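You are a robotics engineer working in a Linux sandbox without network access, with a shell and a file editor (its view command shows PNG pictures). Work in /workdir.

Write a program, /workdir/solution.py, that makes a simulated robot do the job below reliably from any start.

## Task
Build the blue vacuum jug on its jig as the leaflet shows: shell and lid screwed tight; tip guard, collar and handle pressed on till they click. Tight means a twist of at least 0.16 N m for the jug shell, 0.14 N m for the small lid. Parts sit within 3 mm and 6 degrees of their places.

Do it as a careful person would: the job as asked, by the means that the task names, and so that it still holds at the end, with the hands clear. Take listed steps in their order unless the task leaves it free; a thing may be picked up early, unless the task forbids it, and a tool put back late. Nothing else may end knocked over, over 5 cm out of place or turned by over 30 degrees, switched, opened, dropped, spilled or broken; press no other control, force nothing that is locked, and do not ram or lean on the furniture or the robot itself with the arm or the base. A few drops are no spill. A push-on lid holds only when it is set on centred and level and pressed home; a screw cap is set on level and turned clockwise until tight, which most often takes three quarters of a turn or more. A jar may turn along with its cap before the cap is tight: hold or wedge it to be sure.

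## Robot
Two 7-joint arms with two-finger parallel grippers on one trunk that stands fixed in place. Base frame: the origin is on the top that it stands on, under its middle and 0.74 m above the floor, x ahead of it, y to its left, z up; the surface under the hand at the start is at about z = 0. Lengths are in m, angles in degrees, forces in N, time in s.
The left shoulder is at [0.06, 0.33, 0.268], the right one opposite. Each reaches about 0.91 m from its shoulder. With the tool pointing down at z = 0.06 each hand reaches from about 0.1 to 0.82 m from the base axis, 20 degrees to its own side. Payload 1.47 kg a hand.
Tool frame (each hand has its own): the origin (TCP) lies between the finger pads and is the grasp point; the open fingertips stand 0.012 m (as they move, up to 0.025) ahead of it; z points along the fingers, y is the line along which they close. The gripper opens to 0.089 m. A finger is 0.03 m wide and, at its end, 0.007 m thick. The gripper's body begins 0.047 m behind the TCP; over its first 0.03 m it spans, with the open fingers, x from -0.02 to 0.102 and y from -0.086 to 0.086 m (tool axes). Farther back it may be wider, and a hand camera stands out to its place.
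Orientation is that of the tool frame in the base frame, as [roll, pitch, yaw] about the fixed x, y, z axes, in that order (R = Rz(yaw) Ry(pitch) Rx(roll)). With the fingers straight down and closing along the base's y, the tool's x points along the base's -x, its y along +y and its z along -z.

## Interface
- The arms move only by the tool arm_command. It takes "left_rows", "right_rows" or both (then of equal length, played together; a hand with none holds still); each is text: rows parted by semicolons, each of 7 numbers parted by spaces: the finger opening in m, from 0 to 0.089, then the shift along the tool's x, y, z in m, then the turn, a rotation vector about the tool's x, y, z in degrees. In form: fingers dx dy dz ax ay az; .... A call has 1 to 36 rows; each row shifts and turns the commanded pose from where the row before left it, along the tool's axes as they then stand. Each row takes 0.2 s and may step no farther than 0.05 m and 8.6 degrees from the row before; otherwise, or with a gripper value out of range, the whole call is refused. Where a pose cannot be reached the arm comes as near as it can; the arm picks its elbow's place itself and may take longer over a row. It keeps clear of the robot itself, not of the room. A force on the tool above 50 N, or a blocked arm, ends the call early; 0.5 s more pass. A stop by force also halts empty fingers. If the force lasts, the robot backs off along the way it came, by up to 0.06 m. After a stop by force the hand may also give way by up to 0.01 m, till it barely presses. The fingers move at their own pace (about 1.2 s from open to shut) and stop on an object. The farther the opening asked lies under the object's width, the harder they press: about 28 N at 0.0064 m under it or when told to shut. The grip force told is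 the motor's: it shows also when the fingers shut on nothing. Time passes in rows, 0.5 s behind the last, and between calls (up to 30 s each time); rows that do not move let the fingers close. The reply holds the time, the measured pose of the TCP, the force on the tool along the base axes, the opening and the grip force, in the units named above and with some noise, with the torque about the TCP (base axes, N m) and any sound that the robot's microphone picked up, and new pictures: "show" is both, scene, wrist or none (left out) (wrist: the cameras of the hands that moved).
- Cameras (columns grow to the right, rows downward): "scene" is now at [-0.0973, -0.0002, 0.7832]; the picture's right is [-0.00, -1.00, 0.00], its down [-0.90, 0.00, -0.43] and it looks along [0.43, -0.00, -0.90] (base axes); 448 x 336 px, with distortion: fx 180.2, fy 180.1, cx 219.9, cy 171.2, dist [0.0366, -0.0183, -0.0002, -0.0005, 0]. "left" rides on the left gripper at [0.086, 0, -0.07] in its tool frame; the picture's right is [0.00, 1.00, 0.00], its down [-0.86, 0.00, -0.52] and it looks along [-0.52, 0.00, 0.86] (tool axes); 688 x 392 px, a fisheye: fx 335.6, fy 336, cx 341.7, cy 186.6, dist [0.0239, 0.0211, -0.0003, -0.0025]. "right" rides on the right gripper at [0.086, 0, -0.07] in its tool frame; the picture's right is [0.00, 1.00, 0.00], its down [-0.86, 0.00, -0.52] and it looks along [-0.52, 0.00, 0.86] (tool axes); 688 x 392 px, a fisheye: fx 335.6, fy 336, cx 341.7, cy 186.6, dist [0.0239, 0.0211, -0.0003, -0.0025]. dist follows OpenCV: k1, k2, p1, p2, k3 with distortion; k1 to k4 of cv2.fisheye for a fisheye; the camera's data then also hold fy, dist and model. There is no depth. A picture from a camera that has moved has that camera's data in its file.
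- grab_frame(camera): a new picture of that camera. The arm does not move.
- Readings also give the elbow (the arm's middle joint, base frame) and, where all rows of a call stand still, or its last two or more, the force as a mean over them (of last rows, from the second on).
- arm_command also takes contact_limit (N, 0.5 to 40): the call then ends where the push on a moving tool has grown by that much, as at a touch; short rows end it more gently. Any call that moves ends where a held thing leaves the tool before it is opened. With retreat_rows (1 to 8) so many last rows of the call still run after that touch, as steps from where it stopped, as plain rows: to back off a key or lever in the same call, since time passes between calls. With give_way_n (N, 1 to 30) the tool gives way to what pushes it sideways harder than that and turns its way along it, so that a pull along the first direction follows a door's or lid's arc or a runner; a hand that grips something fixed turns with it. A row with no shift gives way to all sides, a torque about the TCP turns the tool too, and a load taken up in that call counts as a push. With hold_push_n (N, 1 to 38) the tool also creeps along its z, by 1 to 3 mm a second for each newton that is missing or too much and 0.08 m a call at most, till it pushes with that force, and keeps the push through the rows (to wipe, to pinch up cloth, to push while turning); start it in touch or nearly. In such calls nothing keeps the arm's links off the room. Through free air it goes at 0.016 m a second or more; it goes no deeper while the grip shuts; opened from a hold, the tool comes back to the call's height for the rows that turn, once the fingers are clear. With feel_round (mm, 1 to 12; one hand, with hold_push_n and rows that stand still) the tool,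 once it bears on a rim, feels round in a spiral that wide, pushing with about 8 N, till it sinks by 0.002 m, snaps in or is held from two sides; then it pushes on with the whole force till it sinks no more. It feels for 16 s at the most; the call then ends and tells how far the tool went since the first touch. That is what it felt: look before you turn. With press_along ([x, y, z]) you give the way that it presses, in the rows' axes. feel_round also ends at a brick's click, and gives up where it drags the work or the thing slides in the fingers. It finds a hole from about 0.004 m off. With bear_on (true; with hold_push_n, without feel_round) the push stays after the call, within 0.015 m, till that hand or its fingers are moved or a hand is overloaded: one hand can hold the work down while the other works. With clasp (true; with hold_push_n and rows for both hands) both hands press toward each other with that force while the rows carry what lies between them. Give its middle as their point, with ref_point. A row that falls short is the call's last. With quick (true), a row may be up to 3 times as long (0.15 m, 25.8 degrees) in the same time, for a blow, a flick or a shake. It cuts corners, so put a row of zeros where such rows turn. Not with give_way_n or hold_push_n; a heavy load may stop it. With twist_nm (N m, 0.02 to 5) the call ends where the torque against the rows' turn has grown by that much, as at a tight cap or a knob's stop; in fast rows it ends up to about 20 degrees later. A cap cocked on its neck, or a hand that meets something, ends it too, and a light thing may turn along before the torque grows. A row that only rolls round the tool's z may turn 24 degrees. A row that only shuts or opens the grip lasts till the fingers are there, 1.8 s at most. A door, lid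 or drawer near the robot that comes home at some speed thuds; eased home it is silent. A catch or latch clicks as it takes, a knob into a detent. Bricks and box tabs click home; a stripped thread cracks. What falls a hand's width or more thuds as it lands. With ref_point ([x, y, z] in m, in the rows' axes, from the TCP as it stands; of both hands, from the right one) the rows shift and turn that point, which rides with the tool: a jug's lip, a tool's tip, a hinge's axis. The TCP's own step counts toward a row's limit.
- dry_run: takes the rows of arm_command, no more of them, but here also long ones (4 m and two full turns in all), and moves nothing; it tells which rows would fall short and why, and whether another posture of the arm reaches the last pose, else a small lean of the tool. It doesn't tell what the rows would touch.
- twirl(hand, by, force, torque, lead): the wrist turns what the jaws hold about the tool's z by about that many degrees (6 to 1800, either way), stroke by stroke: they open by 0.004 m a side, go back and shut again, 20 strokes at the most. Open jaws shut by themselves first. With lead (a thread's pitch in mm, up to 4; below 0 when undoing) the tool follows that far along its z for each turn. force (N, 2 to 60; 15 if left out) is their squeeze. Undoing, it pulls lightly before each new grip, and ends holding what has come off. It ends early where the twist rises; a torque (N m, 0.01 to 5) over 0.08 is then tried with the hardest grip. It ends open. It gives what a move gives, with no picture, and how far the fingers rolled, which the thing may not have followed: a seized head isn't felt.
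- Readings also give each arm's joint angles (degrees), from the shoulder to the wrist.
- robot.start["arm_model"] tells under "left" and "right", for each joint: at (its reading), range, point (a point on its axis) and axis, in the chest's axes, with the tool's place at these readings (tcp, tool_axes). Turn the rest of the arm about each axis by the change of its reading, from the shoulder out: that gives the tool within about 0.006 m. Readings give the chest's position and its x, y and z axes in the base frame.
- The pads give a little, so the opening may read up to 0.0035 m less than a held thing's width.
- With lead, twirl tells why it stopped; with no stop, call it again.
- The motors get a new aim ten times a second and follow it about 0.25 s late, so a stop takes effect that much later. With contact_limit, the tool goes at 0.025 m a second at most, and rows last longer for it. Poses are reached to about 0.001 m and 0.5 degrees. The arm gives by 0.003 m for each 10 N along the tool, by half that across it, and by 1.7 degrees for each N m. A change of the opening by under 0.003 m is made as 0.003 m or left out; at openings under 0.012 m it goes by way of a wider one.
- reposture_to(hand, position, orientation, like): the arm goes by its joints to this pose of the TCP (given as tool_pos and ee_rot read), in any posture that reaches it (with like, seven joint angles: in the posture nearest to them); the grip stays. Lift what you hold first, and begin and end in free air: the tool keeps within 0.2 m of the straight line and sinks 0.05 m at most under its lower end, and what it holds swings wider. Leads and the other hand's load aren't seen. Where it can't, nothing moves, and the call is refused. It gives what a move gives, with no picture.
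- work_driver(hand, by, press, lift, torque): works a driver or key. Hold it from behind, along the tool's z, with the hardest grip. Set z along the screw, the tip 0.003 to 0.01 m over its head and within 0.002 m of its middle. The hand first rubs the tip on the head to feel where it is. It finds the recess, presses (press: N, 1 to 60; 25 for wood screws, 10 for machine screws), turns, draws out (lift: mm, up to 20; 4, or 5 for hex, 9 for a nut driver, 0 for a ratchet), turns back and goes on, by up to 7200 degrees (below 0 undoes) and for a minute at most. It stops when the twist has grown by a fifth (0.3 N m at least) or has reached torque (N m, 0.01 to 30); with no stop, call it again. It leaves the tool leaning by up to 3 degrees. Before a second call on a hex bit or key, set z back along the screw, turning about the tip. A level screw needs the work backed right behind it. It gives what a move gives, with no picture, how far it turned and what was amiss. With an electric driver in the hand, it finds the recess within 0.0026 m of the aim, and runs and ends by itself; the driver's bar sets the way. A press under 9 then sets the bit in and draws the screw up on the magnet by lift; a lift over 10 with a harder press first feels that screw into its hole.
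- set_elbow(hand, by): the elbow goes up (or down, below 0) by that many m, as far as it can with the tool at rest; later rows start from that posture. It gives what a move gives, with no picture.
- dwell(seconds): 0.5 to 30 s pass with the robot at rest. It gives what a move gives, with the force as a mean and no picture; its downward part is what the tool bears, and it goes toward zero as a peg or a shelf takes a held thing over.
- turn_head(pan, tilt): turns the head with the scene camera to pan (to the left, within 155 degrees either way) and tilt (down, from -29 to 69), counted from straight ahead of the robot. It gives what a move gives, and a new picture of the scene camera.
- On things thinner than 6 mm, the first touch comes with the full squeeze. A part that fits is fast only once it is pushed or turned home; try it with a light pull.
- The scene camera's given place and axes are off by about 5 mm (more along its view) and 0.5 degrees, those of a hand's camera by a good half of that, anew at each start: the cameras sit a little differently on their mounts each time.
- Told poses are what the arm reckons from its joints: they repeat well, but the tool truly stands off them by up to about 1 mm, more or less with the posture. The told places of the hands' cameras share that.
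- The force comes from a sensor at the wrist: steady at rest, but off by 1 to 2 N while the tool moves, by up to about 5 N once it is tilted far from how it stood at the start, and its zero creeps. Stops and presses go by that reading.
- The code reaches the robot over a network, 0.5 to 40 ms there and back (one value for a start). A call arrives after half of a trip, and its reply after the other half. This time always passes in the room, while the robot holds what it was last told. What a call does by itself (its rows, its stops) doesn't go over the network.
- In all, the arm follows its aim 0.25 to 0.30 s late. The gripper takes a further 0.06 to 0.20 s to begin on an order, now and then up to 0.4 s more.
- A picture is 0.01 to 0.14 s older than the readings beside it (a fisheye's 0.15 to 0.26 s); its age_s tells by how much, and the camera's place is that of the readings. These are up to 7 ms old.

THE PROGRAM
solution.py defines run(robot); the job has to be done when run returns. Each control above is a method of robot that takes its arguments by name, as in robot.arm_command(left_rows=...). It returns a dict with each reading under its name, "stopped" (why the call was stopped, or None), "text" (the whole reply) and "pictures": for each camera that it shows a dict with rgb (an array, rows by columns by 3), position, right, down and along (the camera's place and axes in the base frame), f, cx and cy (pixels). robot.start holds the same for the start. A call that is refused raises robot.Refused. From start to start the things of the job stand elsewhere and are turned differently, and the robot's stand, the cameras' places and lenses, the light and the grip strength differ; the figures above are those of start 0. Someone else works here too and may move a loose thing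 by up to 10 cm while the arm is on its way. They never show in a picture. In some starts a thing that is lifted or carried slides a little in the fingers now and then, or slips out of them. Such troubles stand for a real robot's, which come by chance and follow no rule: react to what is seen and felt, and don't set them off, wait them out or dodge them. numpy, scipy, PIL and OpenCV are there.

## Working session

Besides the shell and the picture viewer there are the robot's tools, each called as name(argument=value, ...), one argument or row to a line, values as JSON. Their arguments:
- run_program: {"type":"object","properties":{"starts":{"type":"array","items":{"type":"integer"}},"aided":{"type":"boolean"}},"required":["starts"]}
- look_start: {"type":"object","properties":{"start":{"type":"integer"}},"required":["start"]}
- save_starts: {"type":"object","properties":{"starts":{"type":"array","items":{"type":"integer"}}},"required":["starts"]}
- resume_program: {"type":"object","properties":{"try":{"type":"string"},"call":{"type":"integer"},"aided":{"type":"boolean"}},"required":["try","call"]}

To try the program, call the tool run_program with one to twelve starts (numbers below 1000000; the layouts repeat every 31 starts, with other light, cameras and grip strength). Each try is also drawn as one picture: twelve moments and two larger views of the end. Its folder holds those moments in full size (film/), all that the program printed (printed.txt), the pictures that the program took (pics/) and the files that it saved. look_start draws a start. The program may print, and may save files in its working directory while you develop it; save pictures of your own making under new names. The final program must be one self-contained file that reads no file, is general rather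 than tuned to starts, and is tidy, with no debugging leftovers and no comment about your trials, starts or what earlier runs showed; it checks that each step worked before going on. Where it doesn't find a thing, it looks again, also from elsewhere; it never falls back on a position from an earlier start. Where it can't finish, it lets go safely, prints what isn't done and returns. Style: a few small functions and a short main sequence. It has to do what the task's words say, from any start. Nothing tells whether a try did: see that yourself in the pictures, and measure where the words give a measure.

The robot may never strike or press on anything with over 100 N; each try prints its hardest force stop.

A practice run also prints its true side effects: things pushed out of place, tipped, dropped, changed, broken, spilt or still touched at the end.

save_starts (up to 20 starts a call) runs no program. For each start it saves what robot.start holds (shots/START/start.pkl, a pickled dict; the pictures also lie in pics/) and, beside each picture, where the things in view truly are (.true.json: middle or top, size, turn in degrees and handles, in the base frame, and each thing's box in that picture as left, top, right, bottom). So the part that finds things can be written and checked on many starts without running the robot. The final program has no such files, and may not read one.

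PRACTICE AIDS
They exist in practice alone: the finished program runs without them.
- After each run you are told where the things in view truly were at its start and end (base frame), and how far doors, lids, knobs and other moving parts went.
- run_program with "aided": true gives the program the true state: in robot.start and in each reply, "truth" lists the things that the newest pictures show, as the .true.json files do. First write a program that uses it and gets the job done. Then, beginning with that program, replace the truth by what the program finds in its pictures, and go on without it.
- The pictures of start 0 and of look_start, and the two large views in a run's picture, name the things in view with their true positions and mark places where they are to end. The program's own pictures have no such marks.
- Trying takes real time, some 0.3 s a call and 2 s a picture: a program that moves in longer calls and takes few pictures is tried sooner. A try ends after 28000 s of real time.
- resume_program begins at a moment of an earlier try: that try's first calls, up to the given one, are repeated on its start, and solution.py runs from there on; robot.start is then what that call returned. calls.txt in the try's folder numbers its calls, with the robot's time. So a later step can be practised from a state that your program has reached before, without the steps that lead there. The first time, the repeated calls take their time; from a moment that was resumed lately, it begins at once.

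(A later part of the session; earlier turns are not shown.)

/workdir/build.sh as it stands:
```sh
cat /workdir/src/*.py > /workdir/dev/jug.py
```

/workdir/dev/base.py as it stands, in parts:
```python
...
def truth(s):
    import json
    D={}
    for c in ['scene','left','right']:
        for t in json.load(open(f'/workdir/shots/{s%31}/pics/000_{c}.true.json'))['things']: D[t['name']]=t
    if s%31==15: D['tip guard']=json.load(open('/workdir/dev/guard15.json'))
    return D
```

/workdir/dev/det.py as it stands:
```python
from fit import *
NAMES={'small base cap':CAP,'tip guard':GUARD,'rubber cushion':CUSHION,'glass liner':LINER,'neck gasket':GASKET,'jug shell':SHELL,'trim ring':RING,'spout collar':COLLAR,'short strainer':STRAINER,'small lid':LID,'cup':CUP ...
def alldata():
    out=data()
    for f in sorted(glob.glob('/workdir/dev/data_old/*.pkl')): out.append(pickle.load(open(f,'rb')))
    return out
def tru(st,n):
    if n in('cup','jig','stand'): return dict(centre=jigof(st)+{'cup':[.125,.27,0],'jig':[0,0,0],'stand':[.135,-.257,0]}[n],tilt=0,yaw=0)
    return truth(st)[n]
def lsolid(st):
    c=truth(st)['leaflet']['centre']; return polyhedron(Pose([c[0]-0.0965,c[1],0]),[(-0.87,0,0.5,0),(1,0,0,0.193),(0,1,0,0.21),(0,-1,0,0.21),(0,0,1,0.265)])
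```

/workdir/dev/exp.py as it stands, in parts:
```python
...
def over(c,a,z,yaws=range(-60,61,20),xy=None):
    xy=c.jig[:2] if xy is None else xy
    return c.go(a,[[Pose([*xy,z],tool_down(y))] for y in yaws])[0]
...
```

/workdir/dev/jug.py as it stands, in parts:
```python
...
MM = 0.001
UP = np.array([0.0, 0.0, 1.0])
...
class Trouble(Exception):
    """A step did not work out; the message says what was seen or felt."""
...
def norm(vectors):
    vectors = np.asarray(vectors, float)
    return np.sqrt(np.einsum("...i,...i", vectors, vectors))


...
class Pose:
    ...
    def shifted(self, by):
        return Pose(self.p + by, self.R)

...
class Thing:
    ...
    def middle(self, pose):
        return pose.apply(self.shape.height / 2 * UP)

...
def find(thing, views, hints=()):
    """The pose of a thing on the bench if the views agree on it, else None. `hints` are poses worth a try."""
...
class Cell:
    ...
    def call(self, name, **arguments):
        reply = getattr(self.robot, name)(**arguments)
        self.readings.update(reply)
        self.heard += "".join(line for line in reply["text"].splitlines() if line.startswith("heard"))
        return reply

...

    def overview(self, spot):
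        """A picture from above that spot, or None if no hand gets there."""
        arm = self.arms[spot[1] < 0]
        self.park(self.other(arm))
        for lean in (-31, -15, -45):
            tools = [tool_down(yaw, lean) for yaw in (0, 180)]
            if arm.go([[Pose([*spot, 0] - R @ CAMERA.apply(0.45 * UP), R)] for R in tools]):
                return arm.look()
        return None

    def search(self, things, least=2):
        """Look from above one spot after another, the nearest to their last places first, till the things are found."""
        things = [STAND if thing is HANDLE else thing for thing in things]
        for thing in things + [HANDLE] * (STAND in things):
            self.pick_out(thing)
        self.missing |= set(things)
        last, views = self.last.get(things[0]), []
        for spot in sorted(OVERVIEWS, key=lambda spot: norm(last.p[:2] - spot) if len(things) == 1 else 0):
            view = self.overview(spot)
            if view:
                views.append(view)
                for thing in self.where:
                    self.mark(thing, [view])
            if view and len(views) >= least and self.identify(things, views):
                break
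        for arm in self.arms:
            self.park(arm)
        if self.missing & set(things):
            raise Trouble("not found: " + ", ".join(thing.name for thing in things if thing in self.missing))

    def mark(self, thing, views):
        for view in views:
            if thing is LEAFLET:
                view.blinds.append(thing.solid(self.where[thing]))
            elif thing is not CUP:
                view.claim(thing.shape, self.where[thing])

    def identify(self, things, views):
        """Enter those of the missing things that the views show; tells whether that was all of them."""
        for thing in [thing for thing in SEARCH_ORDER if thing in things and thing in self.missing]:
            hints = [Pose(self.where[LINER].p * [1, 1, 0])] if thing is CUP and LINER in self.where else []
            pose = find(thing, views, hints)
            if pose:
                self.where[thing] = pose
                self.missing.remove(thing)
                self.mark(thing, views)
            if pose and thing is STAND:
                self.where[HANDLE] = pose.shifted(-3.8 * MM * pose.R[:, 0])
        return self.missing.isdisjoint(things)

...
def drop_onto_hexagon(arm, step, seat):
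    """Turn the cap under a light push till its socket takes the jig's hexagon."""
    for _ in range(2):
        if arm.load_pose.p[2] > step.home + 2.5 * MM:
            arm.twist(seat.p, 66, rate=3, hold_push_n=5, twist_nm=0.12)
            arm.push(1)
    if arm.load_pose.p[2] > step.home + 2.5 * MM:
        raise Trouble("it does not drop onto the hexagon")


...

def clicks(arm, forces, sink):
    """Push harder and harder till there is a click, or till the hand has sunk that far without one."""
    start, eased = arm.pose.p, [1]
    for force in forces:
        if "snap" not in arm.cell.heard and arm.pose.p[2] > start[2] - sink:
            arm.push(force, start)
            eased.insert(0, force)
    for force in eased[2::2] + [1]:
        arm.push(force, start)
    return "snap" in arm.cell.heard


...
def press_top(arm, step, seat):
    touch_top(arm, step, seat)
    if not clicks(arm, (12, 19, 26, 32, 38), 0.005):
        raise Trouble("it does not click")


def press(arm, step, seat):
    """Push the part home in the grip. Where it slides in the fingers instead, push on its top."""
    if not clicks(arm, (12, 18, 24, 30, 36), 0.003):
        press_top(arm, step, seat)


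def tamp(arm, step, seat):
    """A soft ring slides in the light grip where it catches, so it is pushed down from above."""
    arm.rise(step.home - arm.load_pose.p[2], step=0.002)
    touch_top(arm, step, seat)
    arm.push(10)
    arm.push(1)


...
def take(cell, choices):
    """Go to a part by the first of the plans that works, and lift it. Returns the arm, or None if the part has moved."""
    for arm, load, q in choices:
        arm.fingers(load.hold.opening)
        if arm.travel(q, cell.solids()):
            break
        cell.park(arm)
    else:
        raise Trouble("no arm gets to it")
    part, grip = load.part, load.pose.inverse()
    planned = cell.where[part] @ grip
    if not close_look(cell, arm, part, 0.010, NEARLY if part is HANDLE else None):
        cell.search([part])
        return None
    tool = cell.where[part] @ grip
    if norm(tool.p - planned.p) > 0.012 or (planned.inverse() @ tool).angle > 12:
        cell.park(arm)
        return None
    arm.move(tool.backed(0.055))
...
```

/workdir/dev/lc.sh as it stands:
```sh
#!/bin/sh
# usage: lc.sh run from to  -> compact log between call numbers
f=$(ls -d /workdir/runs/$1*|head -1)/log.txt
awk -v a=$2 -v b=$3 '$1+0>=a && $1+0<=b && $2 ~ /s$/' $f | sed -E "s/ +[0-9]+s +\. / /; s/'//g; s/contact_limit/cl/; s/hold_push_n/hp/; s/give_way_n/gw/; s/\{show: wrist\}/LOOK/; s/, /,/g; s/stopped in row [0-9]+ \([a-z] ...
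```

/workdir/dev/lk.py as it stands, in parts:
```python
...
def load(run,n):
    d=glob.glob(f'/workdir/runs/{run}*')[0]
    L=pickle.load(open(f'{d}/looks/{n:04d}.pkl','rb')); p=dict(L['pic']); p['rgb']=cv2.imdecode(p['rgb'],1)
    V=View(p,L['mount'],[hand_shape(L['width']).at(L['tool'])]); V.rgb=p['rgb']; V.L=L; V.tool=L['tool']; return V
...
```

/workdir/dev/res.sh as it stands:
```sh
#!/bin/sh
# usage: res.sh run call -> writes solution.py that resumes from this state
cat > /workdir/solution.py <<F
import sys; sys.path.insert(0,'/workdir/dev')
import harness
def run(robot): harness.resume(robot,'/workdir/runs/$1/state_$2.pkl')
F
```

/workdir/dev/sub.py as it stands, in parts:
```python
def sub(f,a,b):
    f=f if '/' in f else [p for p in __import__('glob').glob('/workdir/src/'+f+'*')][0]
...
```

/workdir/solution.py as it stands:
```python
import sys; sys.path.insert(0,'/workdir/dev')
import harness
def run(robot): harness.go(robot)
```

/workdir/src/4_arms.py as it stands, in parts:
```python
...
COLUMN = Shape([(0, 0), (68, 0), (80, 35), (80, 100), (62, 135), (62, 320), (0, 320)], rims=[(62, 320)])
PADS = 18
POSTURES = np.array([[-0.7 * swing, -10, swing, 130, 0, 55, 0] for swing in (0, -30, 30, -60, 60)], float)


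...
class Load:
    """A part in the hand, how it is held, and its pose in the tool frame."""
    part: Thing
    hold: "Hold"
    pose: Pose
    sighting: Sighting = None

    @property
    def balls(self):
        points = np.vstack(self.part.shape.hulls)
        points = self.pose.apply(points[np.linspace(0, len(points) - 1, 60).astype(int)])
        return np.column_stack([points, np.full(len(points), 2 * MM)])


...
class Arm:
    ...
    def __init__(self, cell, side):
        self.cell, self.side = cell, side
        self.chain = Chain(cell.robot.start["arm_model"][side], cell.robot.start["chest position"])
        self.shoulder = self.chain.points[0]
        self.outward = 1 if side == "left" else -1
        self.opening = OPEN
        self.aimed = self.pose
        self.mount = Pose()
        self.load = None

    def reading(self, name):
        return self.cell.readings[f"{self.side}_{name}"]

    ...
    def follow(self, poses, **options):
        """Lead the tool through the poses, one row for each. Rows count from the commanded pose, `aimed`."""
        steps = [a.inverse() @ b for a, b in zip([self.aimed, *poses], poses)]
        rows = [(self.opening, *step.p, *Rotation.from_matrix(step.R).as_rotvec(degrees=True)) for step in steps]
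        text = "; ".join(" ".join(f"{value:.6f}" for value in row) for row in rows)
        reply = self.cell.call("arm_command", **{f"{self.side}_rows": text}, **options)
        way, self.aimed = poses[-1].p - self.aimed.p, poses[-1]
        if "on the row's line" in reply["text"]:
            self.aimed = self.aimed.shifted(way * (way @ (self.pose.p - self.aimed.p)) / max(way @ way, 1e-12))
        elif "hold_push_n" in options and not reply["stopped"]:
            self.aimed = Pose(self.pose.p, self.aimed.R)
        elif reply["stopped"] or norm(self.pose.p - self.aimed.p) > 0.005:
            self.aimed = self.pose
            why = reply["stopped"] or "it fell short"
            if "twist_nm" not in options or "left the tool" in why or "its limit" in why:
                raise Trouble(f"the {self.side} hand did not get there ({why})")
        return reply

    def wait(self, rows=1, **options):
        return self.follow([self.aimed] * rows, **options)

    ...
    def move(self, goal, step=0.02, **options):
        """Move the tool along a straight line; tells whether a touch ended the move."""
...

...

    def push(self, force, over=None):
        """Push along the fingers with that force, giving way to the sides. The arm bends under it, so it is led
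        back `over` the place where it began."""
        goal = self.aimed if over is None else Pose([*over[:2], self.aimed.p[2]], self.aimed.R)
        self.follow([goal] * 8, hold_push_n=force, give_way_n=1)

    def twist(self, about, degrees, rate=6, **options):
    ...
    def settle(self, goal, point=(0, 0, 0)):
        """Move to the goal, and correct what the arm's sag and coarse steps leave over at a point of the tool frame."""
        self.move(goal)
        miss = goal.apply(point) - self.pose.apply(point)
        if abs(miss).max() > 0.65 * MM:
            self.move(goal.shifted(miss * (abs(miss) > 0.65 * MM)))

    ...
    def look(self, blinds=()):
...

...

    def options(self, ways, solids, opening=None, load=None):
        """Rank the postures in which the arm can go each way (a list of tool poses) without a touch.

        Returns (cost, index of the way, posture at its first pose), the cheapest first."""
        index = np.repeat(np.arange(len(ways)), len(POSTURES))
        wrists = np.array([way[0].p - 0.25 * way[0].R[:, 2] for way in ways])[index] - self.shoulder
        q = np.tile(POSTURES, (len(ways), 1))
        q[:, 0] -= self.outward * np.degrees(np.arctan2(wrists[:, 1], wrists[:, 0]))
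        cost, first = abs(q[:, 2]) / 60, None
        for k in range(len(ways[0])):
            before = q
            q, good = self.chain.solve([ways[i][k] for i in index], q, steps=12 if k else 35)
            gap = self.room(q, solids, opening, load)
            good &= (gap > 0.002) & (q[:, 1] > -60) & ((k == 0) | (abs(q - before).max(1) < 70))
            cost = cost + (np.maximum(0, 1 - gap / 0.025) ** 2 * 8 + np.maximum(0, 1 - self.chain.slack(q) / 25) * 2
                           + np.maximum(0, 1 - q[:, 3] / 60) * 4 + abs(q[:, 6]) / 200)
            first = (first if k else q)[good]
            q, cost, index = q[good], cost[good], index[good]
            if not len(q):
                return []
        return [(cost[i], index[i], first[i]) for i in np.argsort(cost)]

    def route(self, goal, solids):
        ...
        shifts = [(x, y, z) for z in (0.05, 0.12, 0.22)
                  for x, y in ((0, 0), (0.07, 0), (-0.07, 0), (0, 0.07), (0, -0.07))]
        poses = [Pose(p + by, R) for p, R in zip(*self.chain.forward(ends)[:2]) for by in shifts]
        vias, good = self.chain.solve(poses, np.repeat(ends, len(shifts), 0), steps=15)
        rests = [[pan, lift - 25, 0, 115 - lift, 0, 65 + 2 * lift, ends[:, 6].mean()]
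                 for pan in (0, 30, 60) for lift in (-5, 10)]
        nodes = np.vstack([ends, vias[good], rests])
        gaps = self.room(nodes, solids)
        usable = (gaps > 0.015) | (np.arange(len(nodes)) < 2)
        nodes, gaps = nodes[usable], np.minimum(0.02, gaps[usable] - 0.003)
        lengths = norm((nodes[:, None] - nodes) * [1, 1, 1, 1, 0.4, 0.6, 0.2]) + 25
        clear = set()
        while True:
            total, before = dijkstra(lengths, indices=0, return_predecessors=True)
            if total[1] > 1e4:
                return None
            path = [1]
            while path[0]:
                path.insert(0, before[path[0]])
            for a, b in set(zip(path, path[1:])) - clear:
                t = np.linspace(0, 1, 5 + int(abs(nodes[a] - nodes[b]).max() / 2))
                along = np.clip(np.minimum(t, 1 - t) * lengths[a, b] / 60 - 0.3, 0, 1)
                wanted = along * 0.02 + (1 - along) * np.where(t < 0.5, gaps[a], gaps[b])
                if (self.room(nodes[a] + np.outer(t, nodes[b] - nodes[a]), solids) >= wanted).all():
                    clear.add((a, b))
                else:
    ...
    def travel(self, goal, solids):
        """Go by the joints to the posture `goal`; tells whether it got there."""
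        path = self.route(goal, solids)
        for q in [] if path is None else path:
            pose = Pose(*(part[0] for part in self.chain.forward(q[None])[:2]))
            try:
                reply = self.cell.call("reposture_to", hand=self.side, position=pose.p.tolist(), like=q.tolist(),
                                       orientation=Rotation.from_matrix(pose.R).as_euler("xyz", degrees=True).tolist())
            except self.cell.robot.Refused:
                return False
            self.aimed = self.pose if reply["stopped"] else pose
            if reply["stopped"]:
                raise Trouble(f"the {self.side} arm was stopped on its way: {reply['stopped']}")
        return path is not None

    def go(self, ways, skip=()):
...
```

View /workdir/m1.png

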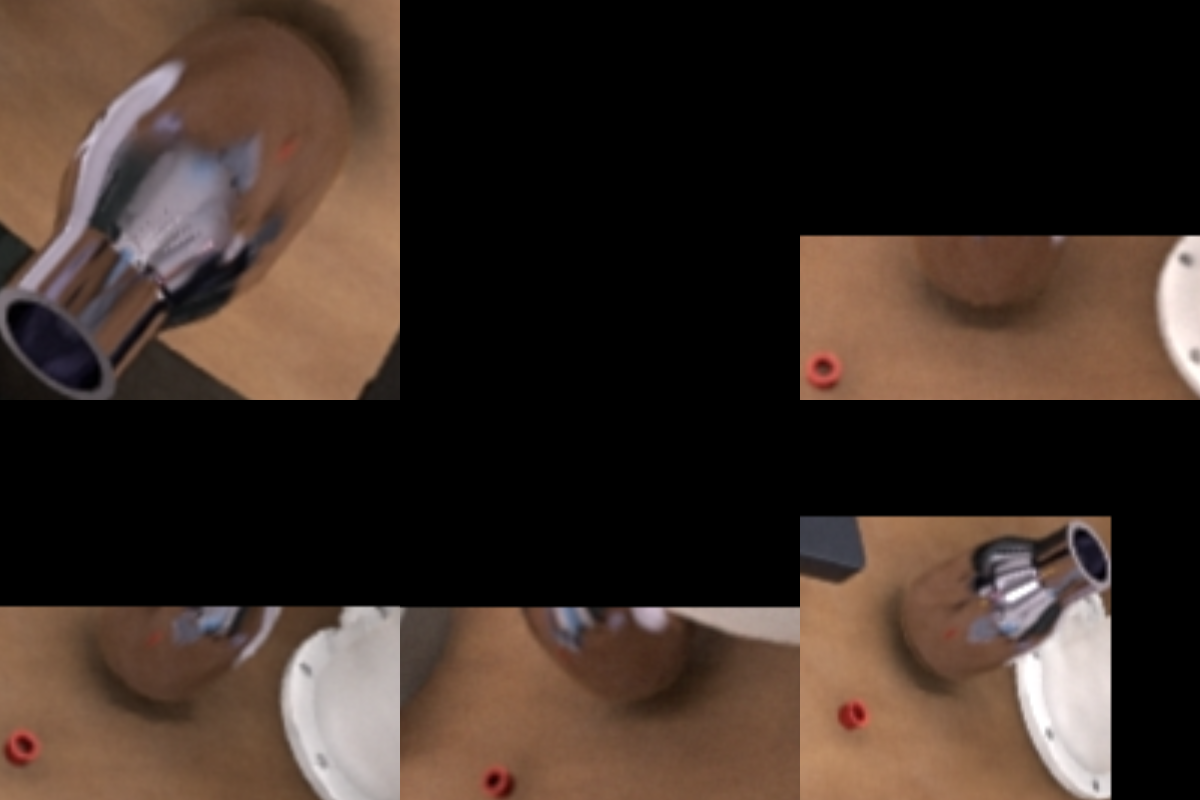

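```bash
cd /workdir/dev && cat > /tmp/e1.py <<'EOF'
import sys; sys.path.insert(0,'/workdir/dev')
from sub import sub
sub('4','''        self.load = None

    def reading''','''        self.load = None
        self.refused = np.full((1, 7), 999.0)

    def reading''')
sub('4','''    @property
    def load_pose(self):''','''    @property
    def force(self):
        return np.array(self.reading("force"))

    @property
    def load_pose(self):''')
sub('4','''        elif reply["stopped"] or norm(self.pose.p - self.aimed.p) > 0.005:
            self.aimed = self.pose
            why = reply["stopped"] or "it fell short"
            if "twist_nm" not in options or "left the tool" in why or "its limit" in why:
                raise Trouble(f"the {self.side} hand did not get there ({why})")
        return reply
''','''        elif reply["stopped"] or norm(self.pose.p - self.aimed.p) > 0.005 + 2 * BENDING * norm(self.force):
            self.aimed = self.pose
            why = reply["stopped"] or "it fell short"
            if "twist_nm" not in options or "left the tool" in why or "its limit" in why:
                self.halt(why)
        return reply

    def halt(self, why):
        """The arm runs on a little after a stop, and further rows count from where it comes to rest."""
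        self.cell.call("dwell", seconds=0.5)
        self.aimed = self.pose
        raise Trouble(f"the {self.side} hand did not get there ({why})")
''')
sub('4','''    def push(self, force, over=None):
        """Push along the fingers with that force, giving way to the sides. The arm bends under it, so it is led
        back `over` the place where it began."""
        goal = self.aimed if over is None else Pose([*over[:2], self.aimed.p[2]], self.aimed.R)
        self.follow([goal] * 8, hold_push_n=force, give_way_n=1)
''','''    def ease(self):
        """Take back a push that was held through a call."""
        self.wait(8, hold_push_n=1, give_way_n=1)

    def press(self, force, done):
        """Bear down step by step, up to that force or till `done(how far the tool has sunk)`, then ease off.
        The arm bends outward under the push, so its aim is led inward against that."""
        start, slack = self.pose.p, self.force
        inward = (self.shoulder - start) * [1, 1, 0] / norm((self.shoulder - start)[:2])
        while (self.force - slack)[2] < force and not done(start[2] - self.pose.p[2]):
            aside = (start - self.pose.p + BENDING * (self.force - slack)) * [0.7, 0.7, 0]
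            depth = np.clip((force - (self.force - slack)[2]) * BENDING, MM, 2 * MM)
            self.move(self.aimed.shifted(aside + depth * (0.4 * inward - UP)))
        self.move(Pose([*start[:2], self.pose.p[2] + 0.5 * MM], self.aimed.R), step=0.003)
''')
sub('4','''        if abs(miss).max() > 0.65 * MM:
            self.move(goal.shifted(miss * (abs(miss) > 0.65 * MM)))''','''        if abs(miss).max() > 0.65 * MM:
            self.move(goal.shifted(miss.round(3) * (abs(miss) > 0.65 * MM)))''')
sub('4','''PADS = 18
''','''PADS = 18
BENDING = 0.25 * MM
''')
sub('4','''            good &= (gap > 0.002) & (q[:, 1] > -60) & ((k == 0) | (abs(q - before).max(1) < 70))
''','''            good &= (gap > 0.002) & (q[:, 1] > -60) & ((k == 0) | (abs(q - before).max(1) < 70))
            good &= abs(q[:, None, :6] - self.refused[:, :6]).max(2).min(1) > 5
''')
sub('4','''+ np.maximum(0, 1 - q[:, 3] / 60) * 4 + abs(q[:, 6]) / 200)''','''+ np.maximum(0, 1 - q[:, 3] / 60) * 4 + np.maximum(0, -45 - q[:, 1]) / 5 + abs(q[:, 6]) / 200)''')
sub('4','''            except self.cell.robot.Refused:
                return False
            self.aimed = self.pose if reply["stopped"] else pose
            if reply["stopped"]:
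                raise Trouble(f"the {self.side} arm was stopped on its way: {reply['stopped']}")
''','''            except self.cell.robot.Refused:
                self.refused = np.vstack([self.refused, q])
                return False
            self.aimed = pose
            if reply["stopped"]:
                self.halt(reply["stopped"])
''')
sub('4','''        usable = (gaps > 0.015) | (np.arange(len(nodes)) < 2)
''','''        usable = (gaps > 0.015) & self.allowed(nodes) | (np.arange(len(nodes)) < 2)
''')
sub('4','''            good &= (gap > 0.002) & (q[:, 1] > -60) & ((k == 0) | (abs(q - before).max(1) < 70))
            good &= abs(q[:, None, :6] - self.refused[:, :6]).max(2).min(1) > 5
''','''            good &= (gap > 0.002) & self.allowed(q) & ((k == 0) | (abs(q - before).max(1) < 70))
''')
sub('4','''    def options(self, ways''','''    def allowed(self, q):
        """Which postures are neither folded far back nor like one that the robot has refused."""
        return (q[:, 1] > -60) & (abs(q[:, None, :6] - self.refused[:, :6]).max(2).min(1) > 5)

    def options(self, ways''')
sub('6','''def clicks(arm, forces, sink):
    """Push harder and harder till there is a click, or till the hand has sunk that far without one."""
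    start, eased = arm.pose.p, [1]
    for force in forces:
        if "snap" not in arm.cell.heard and arm.pose.p[2] > start[2] - sink:
            arm.push(force, start)
            eased.insert(0, force)
    for force in eased[2::2] + [1]:
        arm.push(force, start)
    return "snap" in arm.cell.heard
''','''def clicks(arm, sink):
    """Push harder and harder till there is a click, or till the hand has sunk that far without one."""
    arm.press(43, lambda sunk: "snap" in arm.cell.heard or sunk > sink)
    return "snap" in arm.cell.heard
''')
sub('6','clicks(arm, (12, 19, 26, 32, 38), 0.005)','clicks(arm, 0.005)')
sub('6','clicks(arm, (12, 18, 24, 30, 36), 0.003)','clicks(arm, 0.003)')
sub('6','''    arm.push(10)
    arm.push(1)''','''    arm.press(10, lambda sunk: sunk > 0.012)''')
sub('6','''twist_nm=0.12)
            arm.push(1)''','''twist_nm=0.12)
            arm.ease()''')
sub('6','''        arm.push(1)
        regrip''','''        arm.ease()
        regrip''')
sub('5','''    def overview(self, spot):
        """A picture from above that spot, or None if no hand gets there."""
        arm = self.arms[spot[1] < 0]
''','''    def overview(self, spot, views):
        """Add a picture from above that spot to the views, if a hand gets there."""
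        arm = self.arms[bool(spot[1] < 0)]
''')
sub('5','''                return arm.look()
        return None
''','''                views.append(arm.look())
                for thing in self.where:
                    self.mark(thing, views[-1:])
                return
''')
sub('5','''            view = self.overview(spot)
            if view:
                views.append(view)
                for thing in self.where:
                    self.mark(thing, [view])
            if view and len(views) >= least and self.identify(things, views):
''','''            self.overview(spot, views)
            if len(views) >= least and self.identify(things, views):
''')
sub('5','''            pose = find(thing, views, hints)
''','''            pose = find(thing, views, hints)
            if pose and min(norm((thing.middle(pose) - view.pose.p)[:2]) for view in views) > 0.2:
                self.overview(thing.middle(pose)[:2], views)
                pose = find(thing, views, hints)
''')
sub('7','''    else:
        raise Trouble("no arm gets to it")
''','''    else:
        return None
''')
EOF
python /tmp/e1.py && cd .. && sh build.sh && sh dev/res.sh 052_start109 117 && cat dev/sub.py
```

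```text
def sub(f,a,b):
    f=f if '/' in f else [p for p in __import__('glob').glob('/workdir/src/'+f+'*')][0]
    s=open(f).read(); assert s.count(a)==1,(f,a,s.count(a)); open(f,'w').write(s.replace(a,b))
```

resume_program(
  try="052_start109",
  call=117,
  aided=true,
)

```text
start 109: the program ran to its end; ended at 491 s after 161 calls; force stops 0; side effects: none; picture: runs/053_start109/film.png
truly, at the start (base frame, m): small base cap middle [0.123, 0.197, 0.01], turned -125.0 degrees; rubber cushion middle [0.544, 0.259, 0.006], turned 118.0 degrees; glass liner middle [0.45, 0.437, 0.068], turned -162.0 degrees; neck gasket middle [0.22, 0.474, 0.006], turned 101.0 degrees; trim ring middle [0.334, -0.128, 0.002], turned 5.0 degrees; short strainer middle [0.1, -0.029, 0.021], turned 119.0 degrees; tip guard middle [0.325, 0.311, 0.006], turned -3.0 degrees; jug shell middle [0.412, 0.122, 0.042], turned -31.0 degrees; spout collar middle [0.245, -0.308, 0.018], turned -81.0 degrees; jug handle middle [0.415, -0.251, 0.064], turned 90.0 degrees; small lid middle [0.453, -0.368, 0.016], turned 89.0 degrees; leaflet middle [0.561, -0.024, 0.133], turned -91.0 degrees
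truly, at the end (base frame, m): small base cap middle [0.28, 0.01, 0.022], turned -147.0 degrees; rubber cushion middle [0.28, 0.01, 0.028], turned 28.0 degrees; glass liner middle [0.434, 0.419, 0.033], turned 122.0 degrees; neck gasket middle [0.22, 0.474, 0.006], turned 101.0 degrees; trim ring middle [0.334, -0.128, 0.002], turned 5.0 degrees; short strainer middle [0.1, -0.029, 0.021], turned 119.0 degrees; tip guard middle [0.28, 0.01, 0.028], turned -69.0 degrees; jug shell middle [0.201, -0.498, 0.068], turned -81.0 degrees; spout collar middle [0.245, -0.308, 0.018], turned -81.0 degrees; jug handle middle [0.415, -0.251, 0.064], turned 90.0 degrees; small lid middle [0.453, -0.368, 0.016], turned 89.0 degrees
liner: it is not between the fingers
liner: the fingers stand at 31.2 mm, not at 38.0
liner: the fingers stand at 31.2 mm, not at 38.0
liner: the fingers stand at 31.2 mm, not at 38.0
giving up: the liner does not go on
not done: liner, gasket, shell, trim ring, collar, handle, strainer, lid
```

```bash
cd /workdir && sh dev/lc.sh 053 134 220 175 | head -110
```

```text
134 arm l 1 268.8 [0.28,0.0088,0.0668] [179.9,2.8,-60.0] q-4.1 F [0.0,0.2,0.7] M [-0.02,0.0,0.01] w 0.0149 18.5 
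135 arm l 6 {cl: 4} 270.7 [0.2807,0.0088,0.0522] [179.9,2.8,-60.0] q-3.9 F [0.4,0.0,1.4] M [0.03,0.04,0.0] w 0.0149 18.3 ["TOUCH
135 223s lower 1.3
136 arm l 1 271.4 [0.2807,0.0089,0.0521] [179.9,2.6,-59.9] q-3.8 F [1.0,0.0,4.7] M [0.01,-0.02,-0.01] w 0.0149 18.9 
137 arm l 1 272.1 [0.2806,0.0089,0.0521] [179.9,2.5,-60.0] q-3.9 F [0.4,-0.2,8.3] M [0.0,0.02,-0.01] w 0.0149 19.1 
138 arm l 1 272.9 [0.2807,0.0088,0.052] [179.9,2.5,-60.0] q-3.9 F [-0.4,0.9,12.8] M [0.07,0.06,0.0] w 0.0149 19.0 
139 arm l 1 273.6 [0.2808,0.0085,0.0518] [-180.0,2.3,-59.9] q-3.8 F [0.3,1.0,16.3] M [0.09,0.03,0.0] w 0.0149 18.3 
140 arm l 1 274.8 [0.2804,0.009,0.0499] [-179.8,1.8,-60.0] q-3.5 F [0.6,-1.2,14.3] M [0.0,0.07,0.0] w 0.0149 16.6 
141 arm l 1 275.6 [0.2802,0.0094,0.0482] [-179.8,1.8,-60.0] q-3.5 F [0.3,-1.5,14.4] M [-0.02,0.03,0.0] w 0.0149 16.6 
142 arm l 4 276.9 [0.2804,0.0091,0.0484] [179.9,2.8,-60.0] q-3.9 F [0.5,-0.4,0.8] M [0.01,0.0,0.01] w 0.0149 16.1 
143 arm l 2 278.2 [0.2804,0.0092,0.0484] [179.9,2.8,-60.0] q-3.9 F [0.2,0.0,0.6] M [0.03,0.02,0.01] w 0.024 0.1 
144 arm l 5 279.7 [0.2802,0.0091,0.0745] [179.9,2.8,-60.0] q-4.1 F [0.3,-0.1,0.4] M [0.03,0.04,0.01] w 0.024 0.1 
145 arm l 2 281.3 [0.2803,0.009,0.0745] [179.9,2.8,-60.0] q-4.1 F [0.3,0.0,0.2] M [0.02,0.05,0.0] w 0.0 22.5 
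146 arm l 1 282.0 [0.2796,0.0109,0.0721] [-179.9,-0.1,-60.0] q-4.2 F [0.3,-0.2,0.3] M [0.04,0.05,0.01] w 0.0 22.2 
147 arm l 4 {cl: 4} 283.6 [0.2798,0.0105,0.059] [-179.9,-0.1,-60.0] q-4.0 F [0.2,0.0,1.0] M [0.01,0.04,0.01] w 0.0 22.0 ["TOUCH
148 arm l 1 284.3 [0.2797,0.0103,0.0589] [-179.8,-0.4,-60.0] q-3.9 F [1.1,-0.1,3.6] M [0.01,0.05,0.01] w 0.0 22.0 
149 arm l 1 285.0 [0.2798,0.0101,0.0589] [-179.8,-0.5,-60.0] q-4.0 F [0.2,0.5,7.7] M [0.01,0.09,0.01] w 0.0 22.2 
150 arm l 1 285.7 [0.2799,0.0102,0.0588] [-179.8,-0.6,-60.0] q-4.1 F [-0.8,0.6,11.5] M [0.01,0.1,0.01] w 0.0 22.4 
151 arm l 1 286.5 [0.2798,0.0103,0.0587] [-179.8,-0.8,-60.0] q-4.0 F [-0.1,0.7,14.9] M [0.03,0.07,0.01] w 0.0 21.7 
152 arm l 1 287.2 [0.2799,0.0104,0.0586] [-179.8,-0.9,-60.0] q-4.1 F [-0.8,0.5,18.9] M [0.03,0.11,0.0] w 0.0 21.4 
153 arm l 1 287.9 [0.2798,0.0105,0.0585] [-179.7,-1.1,-60.0] q-4.0 F [-0.2,0.3,22.1] M [0.03,0.05,0.0] w 0.0 22.2 
154 arm l 1 288.6 [0.2795,0.0108,0.0578] [-179.8,-1.2,-60.0] q-4.1 F [-0.9,-0.1,24.1] M [0.05,0.1,0.0] w 0.0 22.2 [heard: snap]
155 arm l 6 290.4 [0.2798,0.0105,0.0581] [-179.9,-0.1,-60.0] q-4.0 F [0.1,-0.1,0.9] M [0.05,0.05,0.01] w 0.0 22.0 
156 arm l 4 291.7 [0.2795,0.0106,0.0696] [-179.9,-0.1,-60.0] q-4.2 F [0.3,0.1,0.2] M [0.01,0.05,0.0] w 0.0 21.9 
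157 arm l 3 292.8 [0.2796,0.011,0.1155] [-179.9,-0.2,-60.0] q-4.8 F [0.3,0.0,0.4] M [0.03,0.04,-0.01] w 0.0 22.6 
158 arm l 1 LOOK 293.5 [0.2798,0.0109,0.1154] [-179.9,-0.1,-60.0] q-4.8 F [0.0,0.0,0.4] M [0.03,0.01,-0.01] w 0.0 21.8 
158 257s inspect tip guard [0.97] [ 1.1 0.2 -0.1] t0.7 y-0.0 | err [ 0.2 -0.5 -0.1] truth t0 y-69.0
159 rep l 1 295.7 [0.3295,0.3598,0.3606] [179.8,-0.1,0.0] q-6.2 F [0.3,0.2,0.3] M [-0.01,0.05,-0.01] w 0.0 22.3 
159 258s === STEP cushion
159 263s take cushion left lean 0 [ 9. 15. 0. 122. 0. 42. 49.]
160 arm l 2 301.9 [0.3298,0.3595,0.3604] [179.9,0.0,0.0] q-6.1 F [0.2,0.1,0.3] M [0.01,0.03,-0.01] w 0.048 0.0 
161 rep l 1 303.9 [0.5466,0.2563,0.087] [180.0,0.1,40.1] q48.9 F [0.5,0.0,0.3] M [0.02,0.07,0.0] w 0.048 0.0 
162 arm l 1 LOOK 304.6 [0.5466,0.2565,0.0874] [179.9,0.1,40.0] q48.8 F [0.3,0.2,0.3] M [-0.01,0.05,0.0] w 0.048 0.0 
162 270s close_look cushion True [0.85] [544.6 259. -0. ] t0.0 y0.0 | err [ 0.6 0. -0.1] truth t0 y118.0
163 arm l 1 305.4 [0.5447,0.2587,0.0824] [179.9,0.1,40.1] q48.6 F [0.4,0.2,0.2] M [-0.02,0.06,0.0] w 0.048 0.0 
164 arm l 6 {cl: 8} 308.1 [0.5448,0.2586,0.0303] [179.9,0.1,40.1] q48.7 F [0.4,-0.1,0.0] M [0.03,0.04,0.01] w 0.048 0.1 
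165 arm l 1 308.8 [0.5446,0.2587,0.0276] [179.9,0.1,40.1] q48.7 F [0.6,0.0,0.3] M [0.02,0.09,0.0] w 0.048 0.0 
166 arm l 1 LOOK 309.5 [0.5447,0.2587,0.0277] [179.9,0.1,40.1] q48.7 F [0.6,0.1,0.1] M [0.01,0.09,0.01] w 0.048 0.1 
166 274s close_look cushion True [0.77] [544.5 258.9 0. ] t0.0 y0.0 | err [ 0.5 -0.1 -0.1] truth t0 y118.0
167 arm l 1 310.3 [0.5447,0.2587,0.0277] [179.9,0.1,40.1] q48.7 F [0.4,0.2,0.3] M [-0.01,0.06,0.0] w 0.048 0.1 
168 arm l 2 311.7 [0.5447,0.2587,0.0278] [179.9,0.1,40.1] q48.7 F [0.6,0.1,0.4] M [0.01,0.08,0.0] w 0.0348 2.9 
169 arm l 1 LOOK 312.4 [0.5447,0.2587,0.0278] [179.9,0.1,40.1] q48.7 F [0.8,0.2,0.4] M [-0.01,0.08,0.0] w 0.0348 3.2 
170 arm l 5 314.0 [0.5442,0.2588,0.0437] [179.9,0.1,40.1] q48.7 F [0.5,-0.2,-0.1] M [0.06,0.07,0.01] w 0.0348 4.0 
171 arm l 4 315.3 [0.5442,0.259,0.087] [179.9,0.1,40.1] q48.5 F [0.4,0.1,-0.3] M [-0.01,0.08,0.0] w 0.0348 3.7 
172 rep l 1 316.8 [0.474,0.2592,0.207] [179.8,0.0,40.1] q49.4 F [0.4,0.1,0.0] M [0.01,0.05,0.01] w 0.0348 3.4 
173 rep l 1 318.4 [0.2794,0.0082,0.1019] [-179.9,-0.1,-49.9] q5.7 F [0.4,0.0,0.2] M [0.03,0.05,0.0] w 0.0348 3.7 
174 arm l 3 {cl: 6} 320.0 [0.2798,0.0086,0.0774] [179.9,0.2,-50.0] q5.4 F [0.1,0.4,0.3] M [-0.04,0.02,0.0] w 0.0348 3.2 
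175 arm l 1 LOOK 320.7 [0.28,0.0089,0.0776] [179.9,0.1,-49.9] q5.4 F [0.2,0.1,0.1] M [-0.01,0.03,0.0] w 0.0348 4.0 
175 289s refit cushion [0.76,0.82] moved [0. 0. 0.] [0. 0. 0.] | err [-0.1 -0.1 -0.3] truth t0 y28.0
175 289s line_up [0.79] [280. 10.1 22. ] t0.0 y-89.9 shift [-0.3 1.3 0. ]
176 arm l 1 321.9 [0.2802,0.0104,0.0688] [179.9,0.2,-49.9] q5.4 F [0.6,0.0,0.3] M [0.01,0.09,0.0] w 0.0348 3.7 
177 arm l 7 {cl: 4} 323.8 [0.2802,0.01,0.0497] [179.9,0.1,-49.9] q5.7 F [0.4,-0.2,0.5] M [0.03,0.04,0.0] w 0.0353 4.7 
177 294s lower -11.6
178 arm l 1 324.5 [0.2802,0.0101,0.0496] [179.9,0.1,-49.9] q5.7 F [0.4,-0.2,0.4] M [0.03,0.04,0.0] w 0.0353 5.2 
179 arm l 2 325.9 [0.2802,0.0101,0.0496] [179.9,0.1,-49.9] q5.7 F [0.4,0.2,0.2] M [0.0,0.05,0.0] w 0.0439 0.1 
180 arm l 5 327.4 [0.2801,0.0094,0.0742] [179.9,0.1,-49.9] q5.4 F [0.3,0.0,0.2] M [0.02,0.04,0.0] w 0.0439 0.0 
181 arm l 2 328.9 [0.28,0.0097,0.074] [179.9,0.1,-49.9] q5.4 F [0.4,0.0,0.1] M [0.02,0.06,0.0] w 0.0192 0.1 
182 arm l 1 329.6 [0.28,0.0098,0.0731] [179.9,0.1,-49.9] q5.4 F [0.4,-0.2,0.3] M [0.05,0.06,0.0] w 0.0192 0.0 
183 arm l 4 {cl: 4} 331.2 [0.2802,0.0094,0.0594] [179.9,0.1,-49.9] q5.7 F [0.1,0.2,1.1] M [0.04,0.04,0.0] w 0.0192 0.1 ["TOUCH
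184 arm l 1 331.9 [0.2803,0.0095,0.0593] [179.9,-0.1,-50.0] q5.7 F [-0.4,-0.1,4.1] M [0.03,0.02,-0.01] w 0.0187 0.0 
185 arm l 1 332.7 [0.2801,0.0094,0.0594] [-180.0,-0.2,-49.9] q5.9 F [0.0,-0.3,7.7] M [0.1,0.05,0.01] w 0.0192 0.6 
186 arm l 1 333.4 [0.2801,0.0094,0.0593] [-180.0,-0.2,-49.9] q5.9 F [-0.2,0.7,9.9] M [0.11,0.07,0.0] w 0.0192 0.2 
187 arm l 1 334.1 [0.2801,0.0094,0.0593] [-180.0,-0.1,-49.9] q5.9 F [-1.1,1.5,12.6] M [0.16,0.07,0.0] w 0.0192 0.6 
188 arm l 3 335.2 [0.2802,0.0095,0.0594] [179.9,0.1,-49.9] q5.7 F [0.4,0.1,0.7] M [0.0,0.06,-0.01] w 0.0192 0.1 
189 arm l 4 336.6 [0.2801,0.0092,0.0723] [179.9,0.0,-49.9] q5.5 F [0.2,-0.1,0.1] M [0.03,0.05,0.01] w 0.0192 0.0 
190 arm l 3 337.7 [0.28,0.0092,0.1168] [179.9,0.1,-49.9] q4.9 F [0.3,0.0,0.1] M [0.01,0.04,0.0] w 0.0192 0.1 
191 arm l 1 LOOK 338.4 [0.2802,0.0091,0.1166] [179.9,0.1,-49.9] q4.9 F [0.4,-0.1,0.2] M [0.04,0.04,0.01] w 0.0192 0.1 
191 322s inspect cushion [0.88] [-0.4 -0.1 -0.6] t0.9 y-0.0 | err [-0. 0.5 -0.8] truth t0 y28.0
192 rep l 1 340.4 [0.3295,0.3603,0.3597] [179.8,-0.1,0.0] q-6.4 F [0.4,0.3,0.1] M [-0.04,0.06,0.0] w 0.0192 0.1 
192 323s === STEP liner
192 327s take liner left lean 0 [-15. -11. 0. 132. 0. 58. 5.]
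193 arm l 2 346.1 [0.33,0.3598,0.3606] [179.9,0.0,-0.1] q-6.3 F [0.3,0.3,0.0] M [-0.03,0.03,0.0] w 0.0511 0.0 
194 rep l 1 347.5 [0.4524,0.4368,0.2063] [-179.9,0.2,19.9] q5.2 F [0.3,-0.4,0.3] M [0.04,0.05,0.01] w 0.0511 0.0 
195 arm l 1 LOOK 348.2 [0.4525,0.4368,0.2062] [-180.0,0.0,19.9] q5.2 F [0.4,0.1,0.4] M [-0.01,0.07,0.01] w 0.0511 0.0 
195 334s close_look liner True [0.33] [453.7 426.9 -0.8] t0.3 y-0.0 | err [21.7 4.5 33.1] truth t92 y125.0
196 arm l 1 349.1 [0.4531,0.4255,0.2007] [-179.9,0.0,19.9] q6.7 F [0.3,0.1,0.4] M [-0.01,0.03,0.01] w 0.0511 0.0 
197 arm l 6 {cl: 8} 351.8 [0.4538,0.4261,0.148] [-180.0,0.1,19.9] q6.5 F [0.3,0.1,0.4] M [-0.01,0.04,0.0] w 0.0511 0.1 
198 arm l 1 352.5 [0.4538,0.4258,0.1449] [-180.0,0.1,19.9] q6.5 F [0.6,-0.2,0.2] M [0.04,0.09,0.0] w 0.0511 0.0 
199 arm l 1 LOOK 353.2 [0.4537,0.4258,0.1454] [-180.0,0.0,19.9] q6.5 F [0.3,0.1,0.3] M [0.0,0.05,0.0] w 0.0511 0.0 
199 338s close_look liner False [0.12] [453.7 426.9 -0.8] t0.3 y-0.0 | err [21.7 4.5 33.1] truth t92 y125.0
199 338s PRINT liner: it is not between the fingers
200 arm l 4 354.7 [0.4537,0.4258,0.1574] [-180.0,0.0,19.9] q6.5 F [0.4,0.0,0.3] M [0.03,0.04,0.01] w 0.0511 0.1 
201 arm l 3 355.8 [0.4537,0.4254,0.2023] [-180.0,0.0,19.9] q6.6 F [0.3,0.1,0.1] M [0.0,0.05,0.0] w 0.0511 0.1 
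202 rep l 1 357.4 [0.3301,0.36,0.3604] [-179.8,-0.1,-0.1] q-5.9 F [0.5,0.1,0.3] M [-0.01,0.08,-0.01] w 0.0511 0.1 
203 rep l 1 359.0 [0.4325,0.3598,0.3457] [-179.9,-30.8,-0.1] q-7.6 F [0.6,0.1,0.1] M [0.01,0.08,0.01] w 0.0511 0.0 
204 arm l 1 LOOK 359.7 [0.4324,0.3597,0.3458] [-179.9,-30.9,-0.1] q-7.6 F [0.8,0.1,0.2] M [0.01,0.11,0.0] w 0.0511 0.1 
205 rep l 1 361.1 [0.513,0.44,0.3458] [-179.9,-30.8,-0.1] q-23.8 F [0.4,-0.1,0.2] M [0.03,0.05,0.02] w 0.0511 0.0 
206 arm l 1 LOOK 361.8 [0.5128,0.4396,0.3461] [-179.9,-30.9,-0.1] q-23.8 F [0.5,-0.3,0.4] M [0.05,0.07,0.02] w 0.0511 0.1 
206 347s find liner n=2 [385.7 376.4 26.5] t75.2 y38.2 [(0.52,0.44),(0.4,0.47),(0.37,0.42)]
207 rep l 1 365.7 [0.3304,0.3599,0.3598] [179.9,-0.1,-0.2] q-6.4 F [0.4,0.0,0.2] M [0.02,0.06,-0.01] w 0.0511 0.1 
207 354s take liner left lean 45 [-22. 33. 0. 88. 8. 88. 14.]
208 arm l 2 370.6 [0.3304,0.3599,0.36] [179.9,0.0,-0.2] q-6.5 F [0.3,0.3,0.3] M [-0.03,0.04,0.0] w 0.0511 0.0 
209 rep l 1 372.8 [0.5218,0.4834,0.1248] [-179.9,30.3,38.5] q13.1 F [0.4,0.1,-0.1] M [-0.01,0.04,0.0] w 0.0511 0.1 
210 arm l 1 LOOK 373.5 [0.5215,0.483,0.1249] [-179.9,30.2,38.4] q13.1 F [0.2,0.1,0.5] M [0.01,0.0,0.01] w 0.0511 0.0 
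210 360s close_look liner True [0.36] [376.7 381.5 26.5] t75.2 y32.2 | err [ 0.3 -5.5 9.9] truth t92 y125.0
211 arm l 2 374.7 [0.5208,0.4717,0.1216] [180.0,30.2,32.2] q9.9 F [0.3,0.0,0.4] M [0.03,0.01,0.0] w 0.0511 0.3 
212 arm l 6 {cl: 8} 377.3 [0.4989,0.4574,0.0759] [180.0,30.2,32.2] q9.6 F [-0.1,0.1,0.3] M [0.01,-0.02,0.02] w 0.0511 0.1 
213 arm l 1 378.1 [0.4975,0.4568,0.0729] [180.0,30.2,32.2] q9.5 F [-0.1,0.2,0.5] M [0.0,-0.05,0.03] w 0.0511 0.1 
214 arm l 1 LOOK 378.8 [0.4975,0.4567,0.0729] [180.0,30.2,32.2] q9.5 F [-0.1,0.2,0.5] M [0.0,-0.04,0.03] w 0.0511 0.1 
214 364s close_look liner True [0.29] [375.6 381. 26.4] t75.2 y32.2 | err [-0.9 -6. 9.7] truth t92 y125.0
215 arm l 1 379.6 [0.4967,0.4566,0.0728] [180.0,30.2,32.2] q9.5 F [0.0,0.1,0.4] M [0.01,-0.03,0.02] w 0.0511 0.0 
216 arm l 2 380.9 [0.4967,0.4566,0.0727] [180.0,30.2,32.2] q9.5 F [0.0,0.1,0.4] M [0.02,-0.03,0.02] w 0.0312 0.0 
217 arm l 3 382.1 [0.4967,0.4566,0.0728] [180.0,30.2,32.2] q9.5 F [0.1,0.1,0.5] M [0.02,-0.02,0.01] w 0.0312 0.1 
217 366s PRINT liner: the fingers stand at 31.2 mm,not at 38.0
218 arm l 3 383.2 [0.4967,0.4566,0.0728] [180.0,30.2,32.2] q9.5 F [0.1,0.1,0.5] M [0.01,-0.02,0.02] w 0.0312 0.2 
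219 arm l 2 384.5 [0.4967,0.4566,0.0727] [180.0,30.2,32.2] q9.5 F [0.1,0.2,0.5] M [0.0,-0.02,0.03] w 0.0473 0.1 
220 arm l 4 385.8 [0.501,0.4598,0.0836] [180.0,30.2,32.2] q9.6 F [0.1,0.1,0.4] M [0.02,-0.01,0.01] w 0.0473 0.0 
```

```bash
cd /workdir/dev && python -c "
from lk import *
for run in ('052_start109','053'):
  last=None
  for f in sorted(glob.glob(f'/workdir/runs/{run}*/looks/*.pkl')):
    n=int(f[-8:-4]); L=pickle.load(open(f,'rb')); t=L['truth'].get('glass liner'); 
    if t: print(n,(t['centre'],t['tilt'],t['yaw']) if (t['centre'],t['tilt'])!=last else '',end=' '); last=(t['centre'],t['tilt'])
  print()
from det import truth
for s in range(31):
    t=truth(s)['glass liner']; print(s,t['centre'],t['tilt'],end='; ')
"; sh lc.sh 053 117 133 150
```

```text
5 ([0.45, 0.437, 0.068], 0, -162.0) 8  11  13  16  18  22  25  29  34  37  39  42  44  48  53  56  61  71  76  79  83  93  98  102  107  116  120  124  127  132  152  154  156  158  160  162  164  166  169  171  174  177  179  181  
120 ([0.45, 0.437, 0.068], 0, -162.0) 124  127  132  158  162  166  169  175  191  195 ([0.432, 0.422, 0.034], 92, 125.0) 199  204  206  210  214  224 ([0.434, 0.419, 0.033], 92, 122.0) 226  230  234  239  250  252  256  260  264  275  277  
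0 [0.225, 0.063, 0.068] 0; 1 [0.398, 0.279, 0.068] 0; 2 [0.356, 0.448, 0.068] 0; 3 [0.167, 0.405, 0.068] 0; 4 [0.281, 0.297, 0.068] 0; 5 [0.333, 0.591, 0.068] 0; 6 [0.216, 0.276, 0.068] 0; 7 [0.473, 0.459, 0.068] 0; 8 [0.485, 0.311, 0.068] 0; 9 [0.569, 0.309, 0.068] 0; 10 [0.372, 0.257, 0.068] 0; 11 [0.245, 0.494, 0.068] 0; 12 [0.416, 0.199, 0.068] 0; 13 [0.405, 0.28, 0.072] 0; 14 [0.413, 0.488, 0.068] 0; 15 [0.04, 0.176, 0.068] 0; 16 [0.45, 0.437, 0.068] 0; 17 [0.355, 0.657, 0.068] 0; 18 [0.405, 0.38, 0.072] 0; 19 [0.141, 0.181, 0.068] 0; 20 [0.314, 0.457, 0.068] 0; 21 [0.405, 0.38, 0.072] 0; 22 [0.31, 0.341, 0.068] 0; 23 [0.405, 0.38, 0.072] 0; 24 [0.486, 0.422, 0.068] 0; 25 [0.141, 0.165, 0.068] 0; 26 [0.405, 0.28, 0.072] 0; 27 [0.367, 0.392, 0.068] 0; 28 [0.316, 0.103, 0.068] 0; 29 [0.47, 0.324, 0.068] 0; 30 [0.375, -0.01, 0.044] 75; 117 186s === STEP tip guard
117 191s take tip guard left lean 0 [ 4. -27. 0. 168. 0. 39. 4.]
118 arm l 2 248.3 [0.33,0.36,0.36] [179.9,-0.1,0.2] q-6.0 F [0.3,-0.1,0.5] M [0.02,0.05,0.01] w 0.0276 0.2 
119 rep l 1 250.0 [0.3263,0.3093,0.0887] [180.0,0.0,0.2] q4.2 F [0.4,0.1,0.2] M [-0.01,0.05,0.0] w 0.0276 0.1 
120 arm l 1 LOOK 250.8 [0.3264,0.3095,0.0889] [179.9,-0.1,0.2] q4.2 F [0.1,0.0,0.4] M [0.0,0.01,0.0] w 0.0276 0.1 
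120 198s close_look tip guard True [0.88] [326.1 310.4 -0. ] t0.0 y0.0 | err [ 1.1 -0.6 -0.4] truth t0 y-3.0
121 arm l 1 251.6 [0.3266,0.3106,0.0839] [179.9,-0.1,0.2] q4.0 F [0.4,0.1,0.4] M [-0.01,0.06,-0.01] w 0.0276 0.1 
122 arm l 6 {cl: 8} 254.2 [0.3259,0.3103,0.0317] [180.0,0.0,0.2] q4.1 F [0.3,0.0,0.6] M [0.02,0.05,0.01] w 0.0276 0.1 
123 arm l 1 254.9 [0.3262,0.3106,0.0286] [180.0,-0.1,0.2] q4.1 F [0.1,-0.1,0.6] M [0.05,0.03,0.0] w 0.0276 0.1 
124 arm l 1 LOOK 255.7 [0.3261,0.3106,0.0288] [180.0,-0.1,0.2] q4.1 F [0.2,-0.1,0.3] M [0.03,0.03,-0.01] w 0.0276 0.1 
124 203s close_look tip guard True [0.72] [325.6 310.8 -0. ] t0.0 y0.0 | err [ 0.6 -0.2 -0.4] truth t0 y-3.0
125 arm l 1 256.5 [0.3261,0.3106,0.0288] [180.0,-0.1,0.2] q4.1 F [0.2,0.1,0.3] M [0.01,0.04,-0.01] w 0.0276 0.1 
126 arm l 2 257.8 [0.3261,0.3106,0.0288] [180.0,-0.1,0.2] q4.1 F [0.3,0.0,0.4] M [0.01,0.05,-0.01] w 0.0149 18.8 
127 arm l 1 LOOK 258.5 [0.3261,0.3106,0.0288] [180.0,-0.1,0.2] q4.1 F [0.3,0.1,0.3] M [0.0,0.05,0.0] w 0.0149 19.2 
128 arm l 4 259.9 [0.3254,0.3104,0.0441] [180.0,-0.1,0.2] q4.0 F [0.4,0.0,0.2] M [0.01,0.05,0.0] w 0.0149 18.8 
129 arm l 4 261.2 [0.325,0.3104,0.0887] [179.9,-0.1,0.2] q4.0 F [0.3,-0.1,0.5] M [0.03,0.03,0.0] w 0.0149 19.2 
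130 rep l 1 263.8 [0.2809,0.0094,0.101] [179.8,-0.1,-60.0] q-5.2 F [0.1,0.1,0.5] M [0.0,0.02,0.0] w 0.0149 18.7 
131 arm l 3 {cl: 6} 266.1 [0.2811,0.0085,0.0764] [179.8,-0.1,-60.0] q-4.9 F [0.2,0.0,0.3] M [0.01,0.02,0.0] w 0.0149 18.5 
132 arm l 1 LOOK 266.8 [0.281,0.0086,0.0762] [179.8,-0.1,-60.0] q-4.9 F [0.0,0.0,0.4] M [0.01,-0.01,-0.01] w 0.0149 18.6 
132 218s refit tip guard [0.47,0.61] moved [ 0.2 0. -0.8] [-0. 2.8 -0. ] | err [-0.2 -0.2 0.8] truth t0 y-63.0
132 218s line_up [0.72] [279.5 10.4 22.5] t0.0 y-59.9 shift [-0.8 1.6 0. ]
133 arm l 1 268.1 [0.2803,0.0089,0.0678] [179.9,2.8,-60.0] q-4.1 F [0.0,0.2,0.3] M [-0.01,0.0,0.0] w 0.0149 18.9 
```

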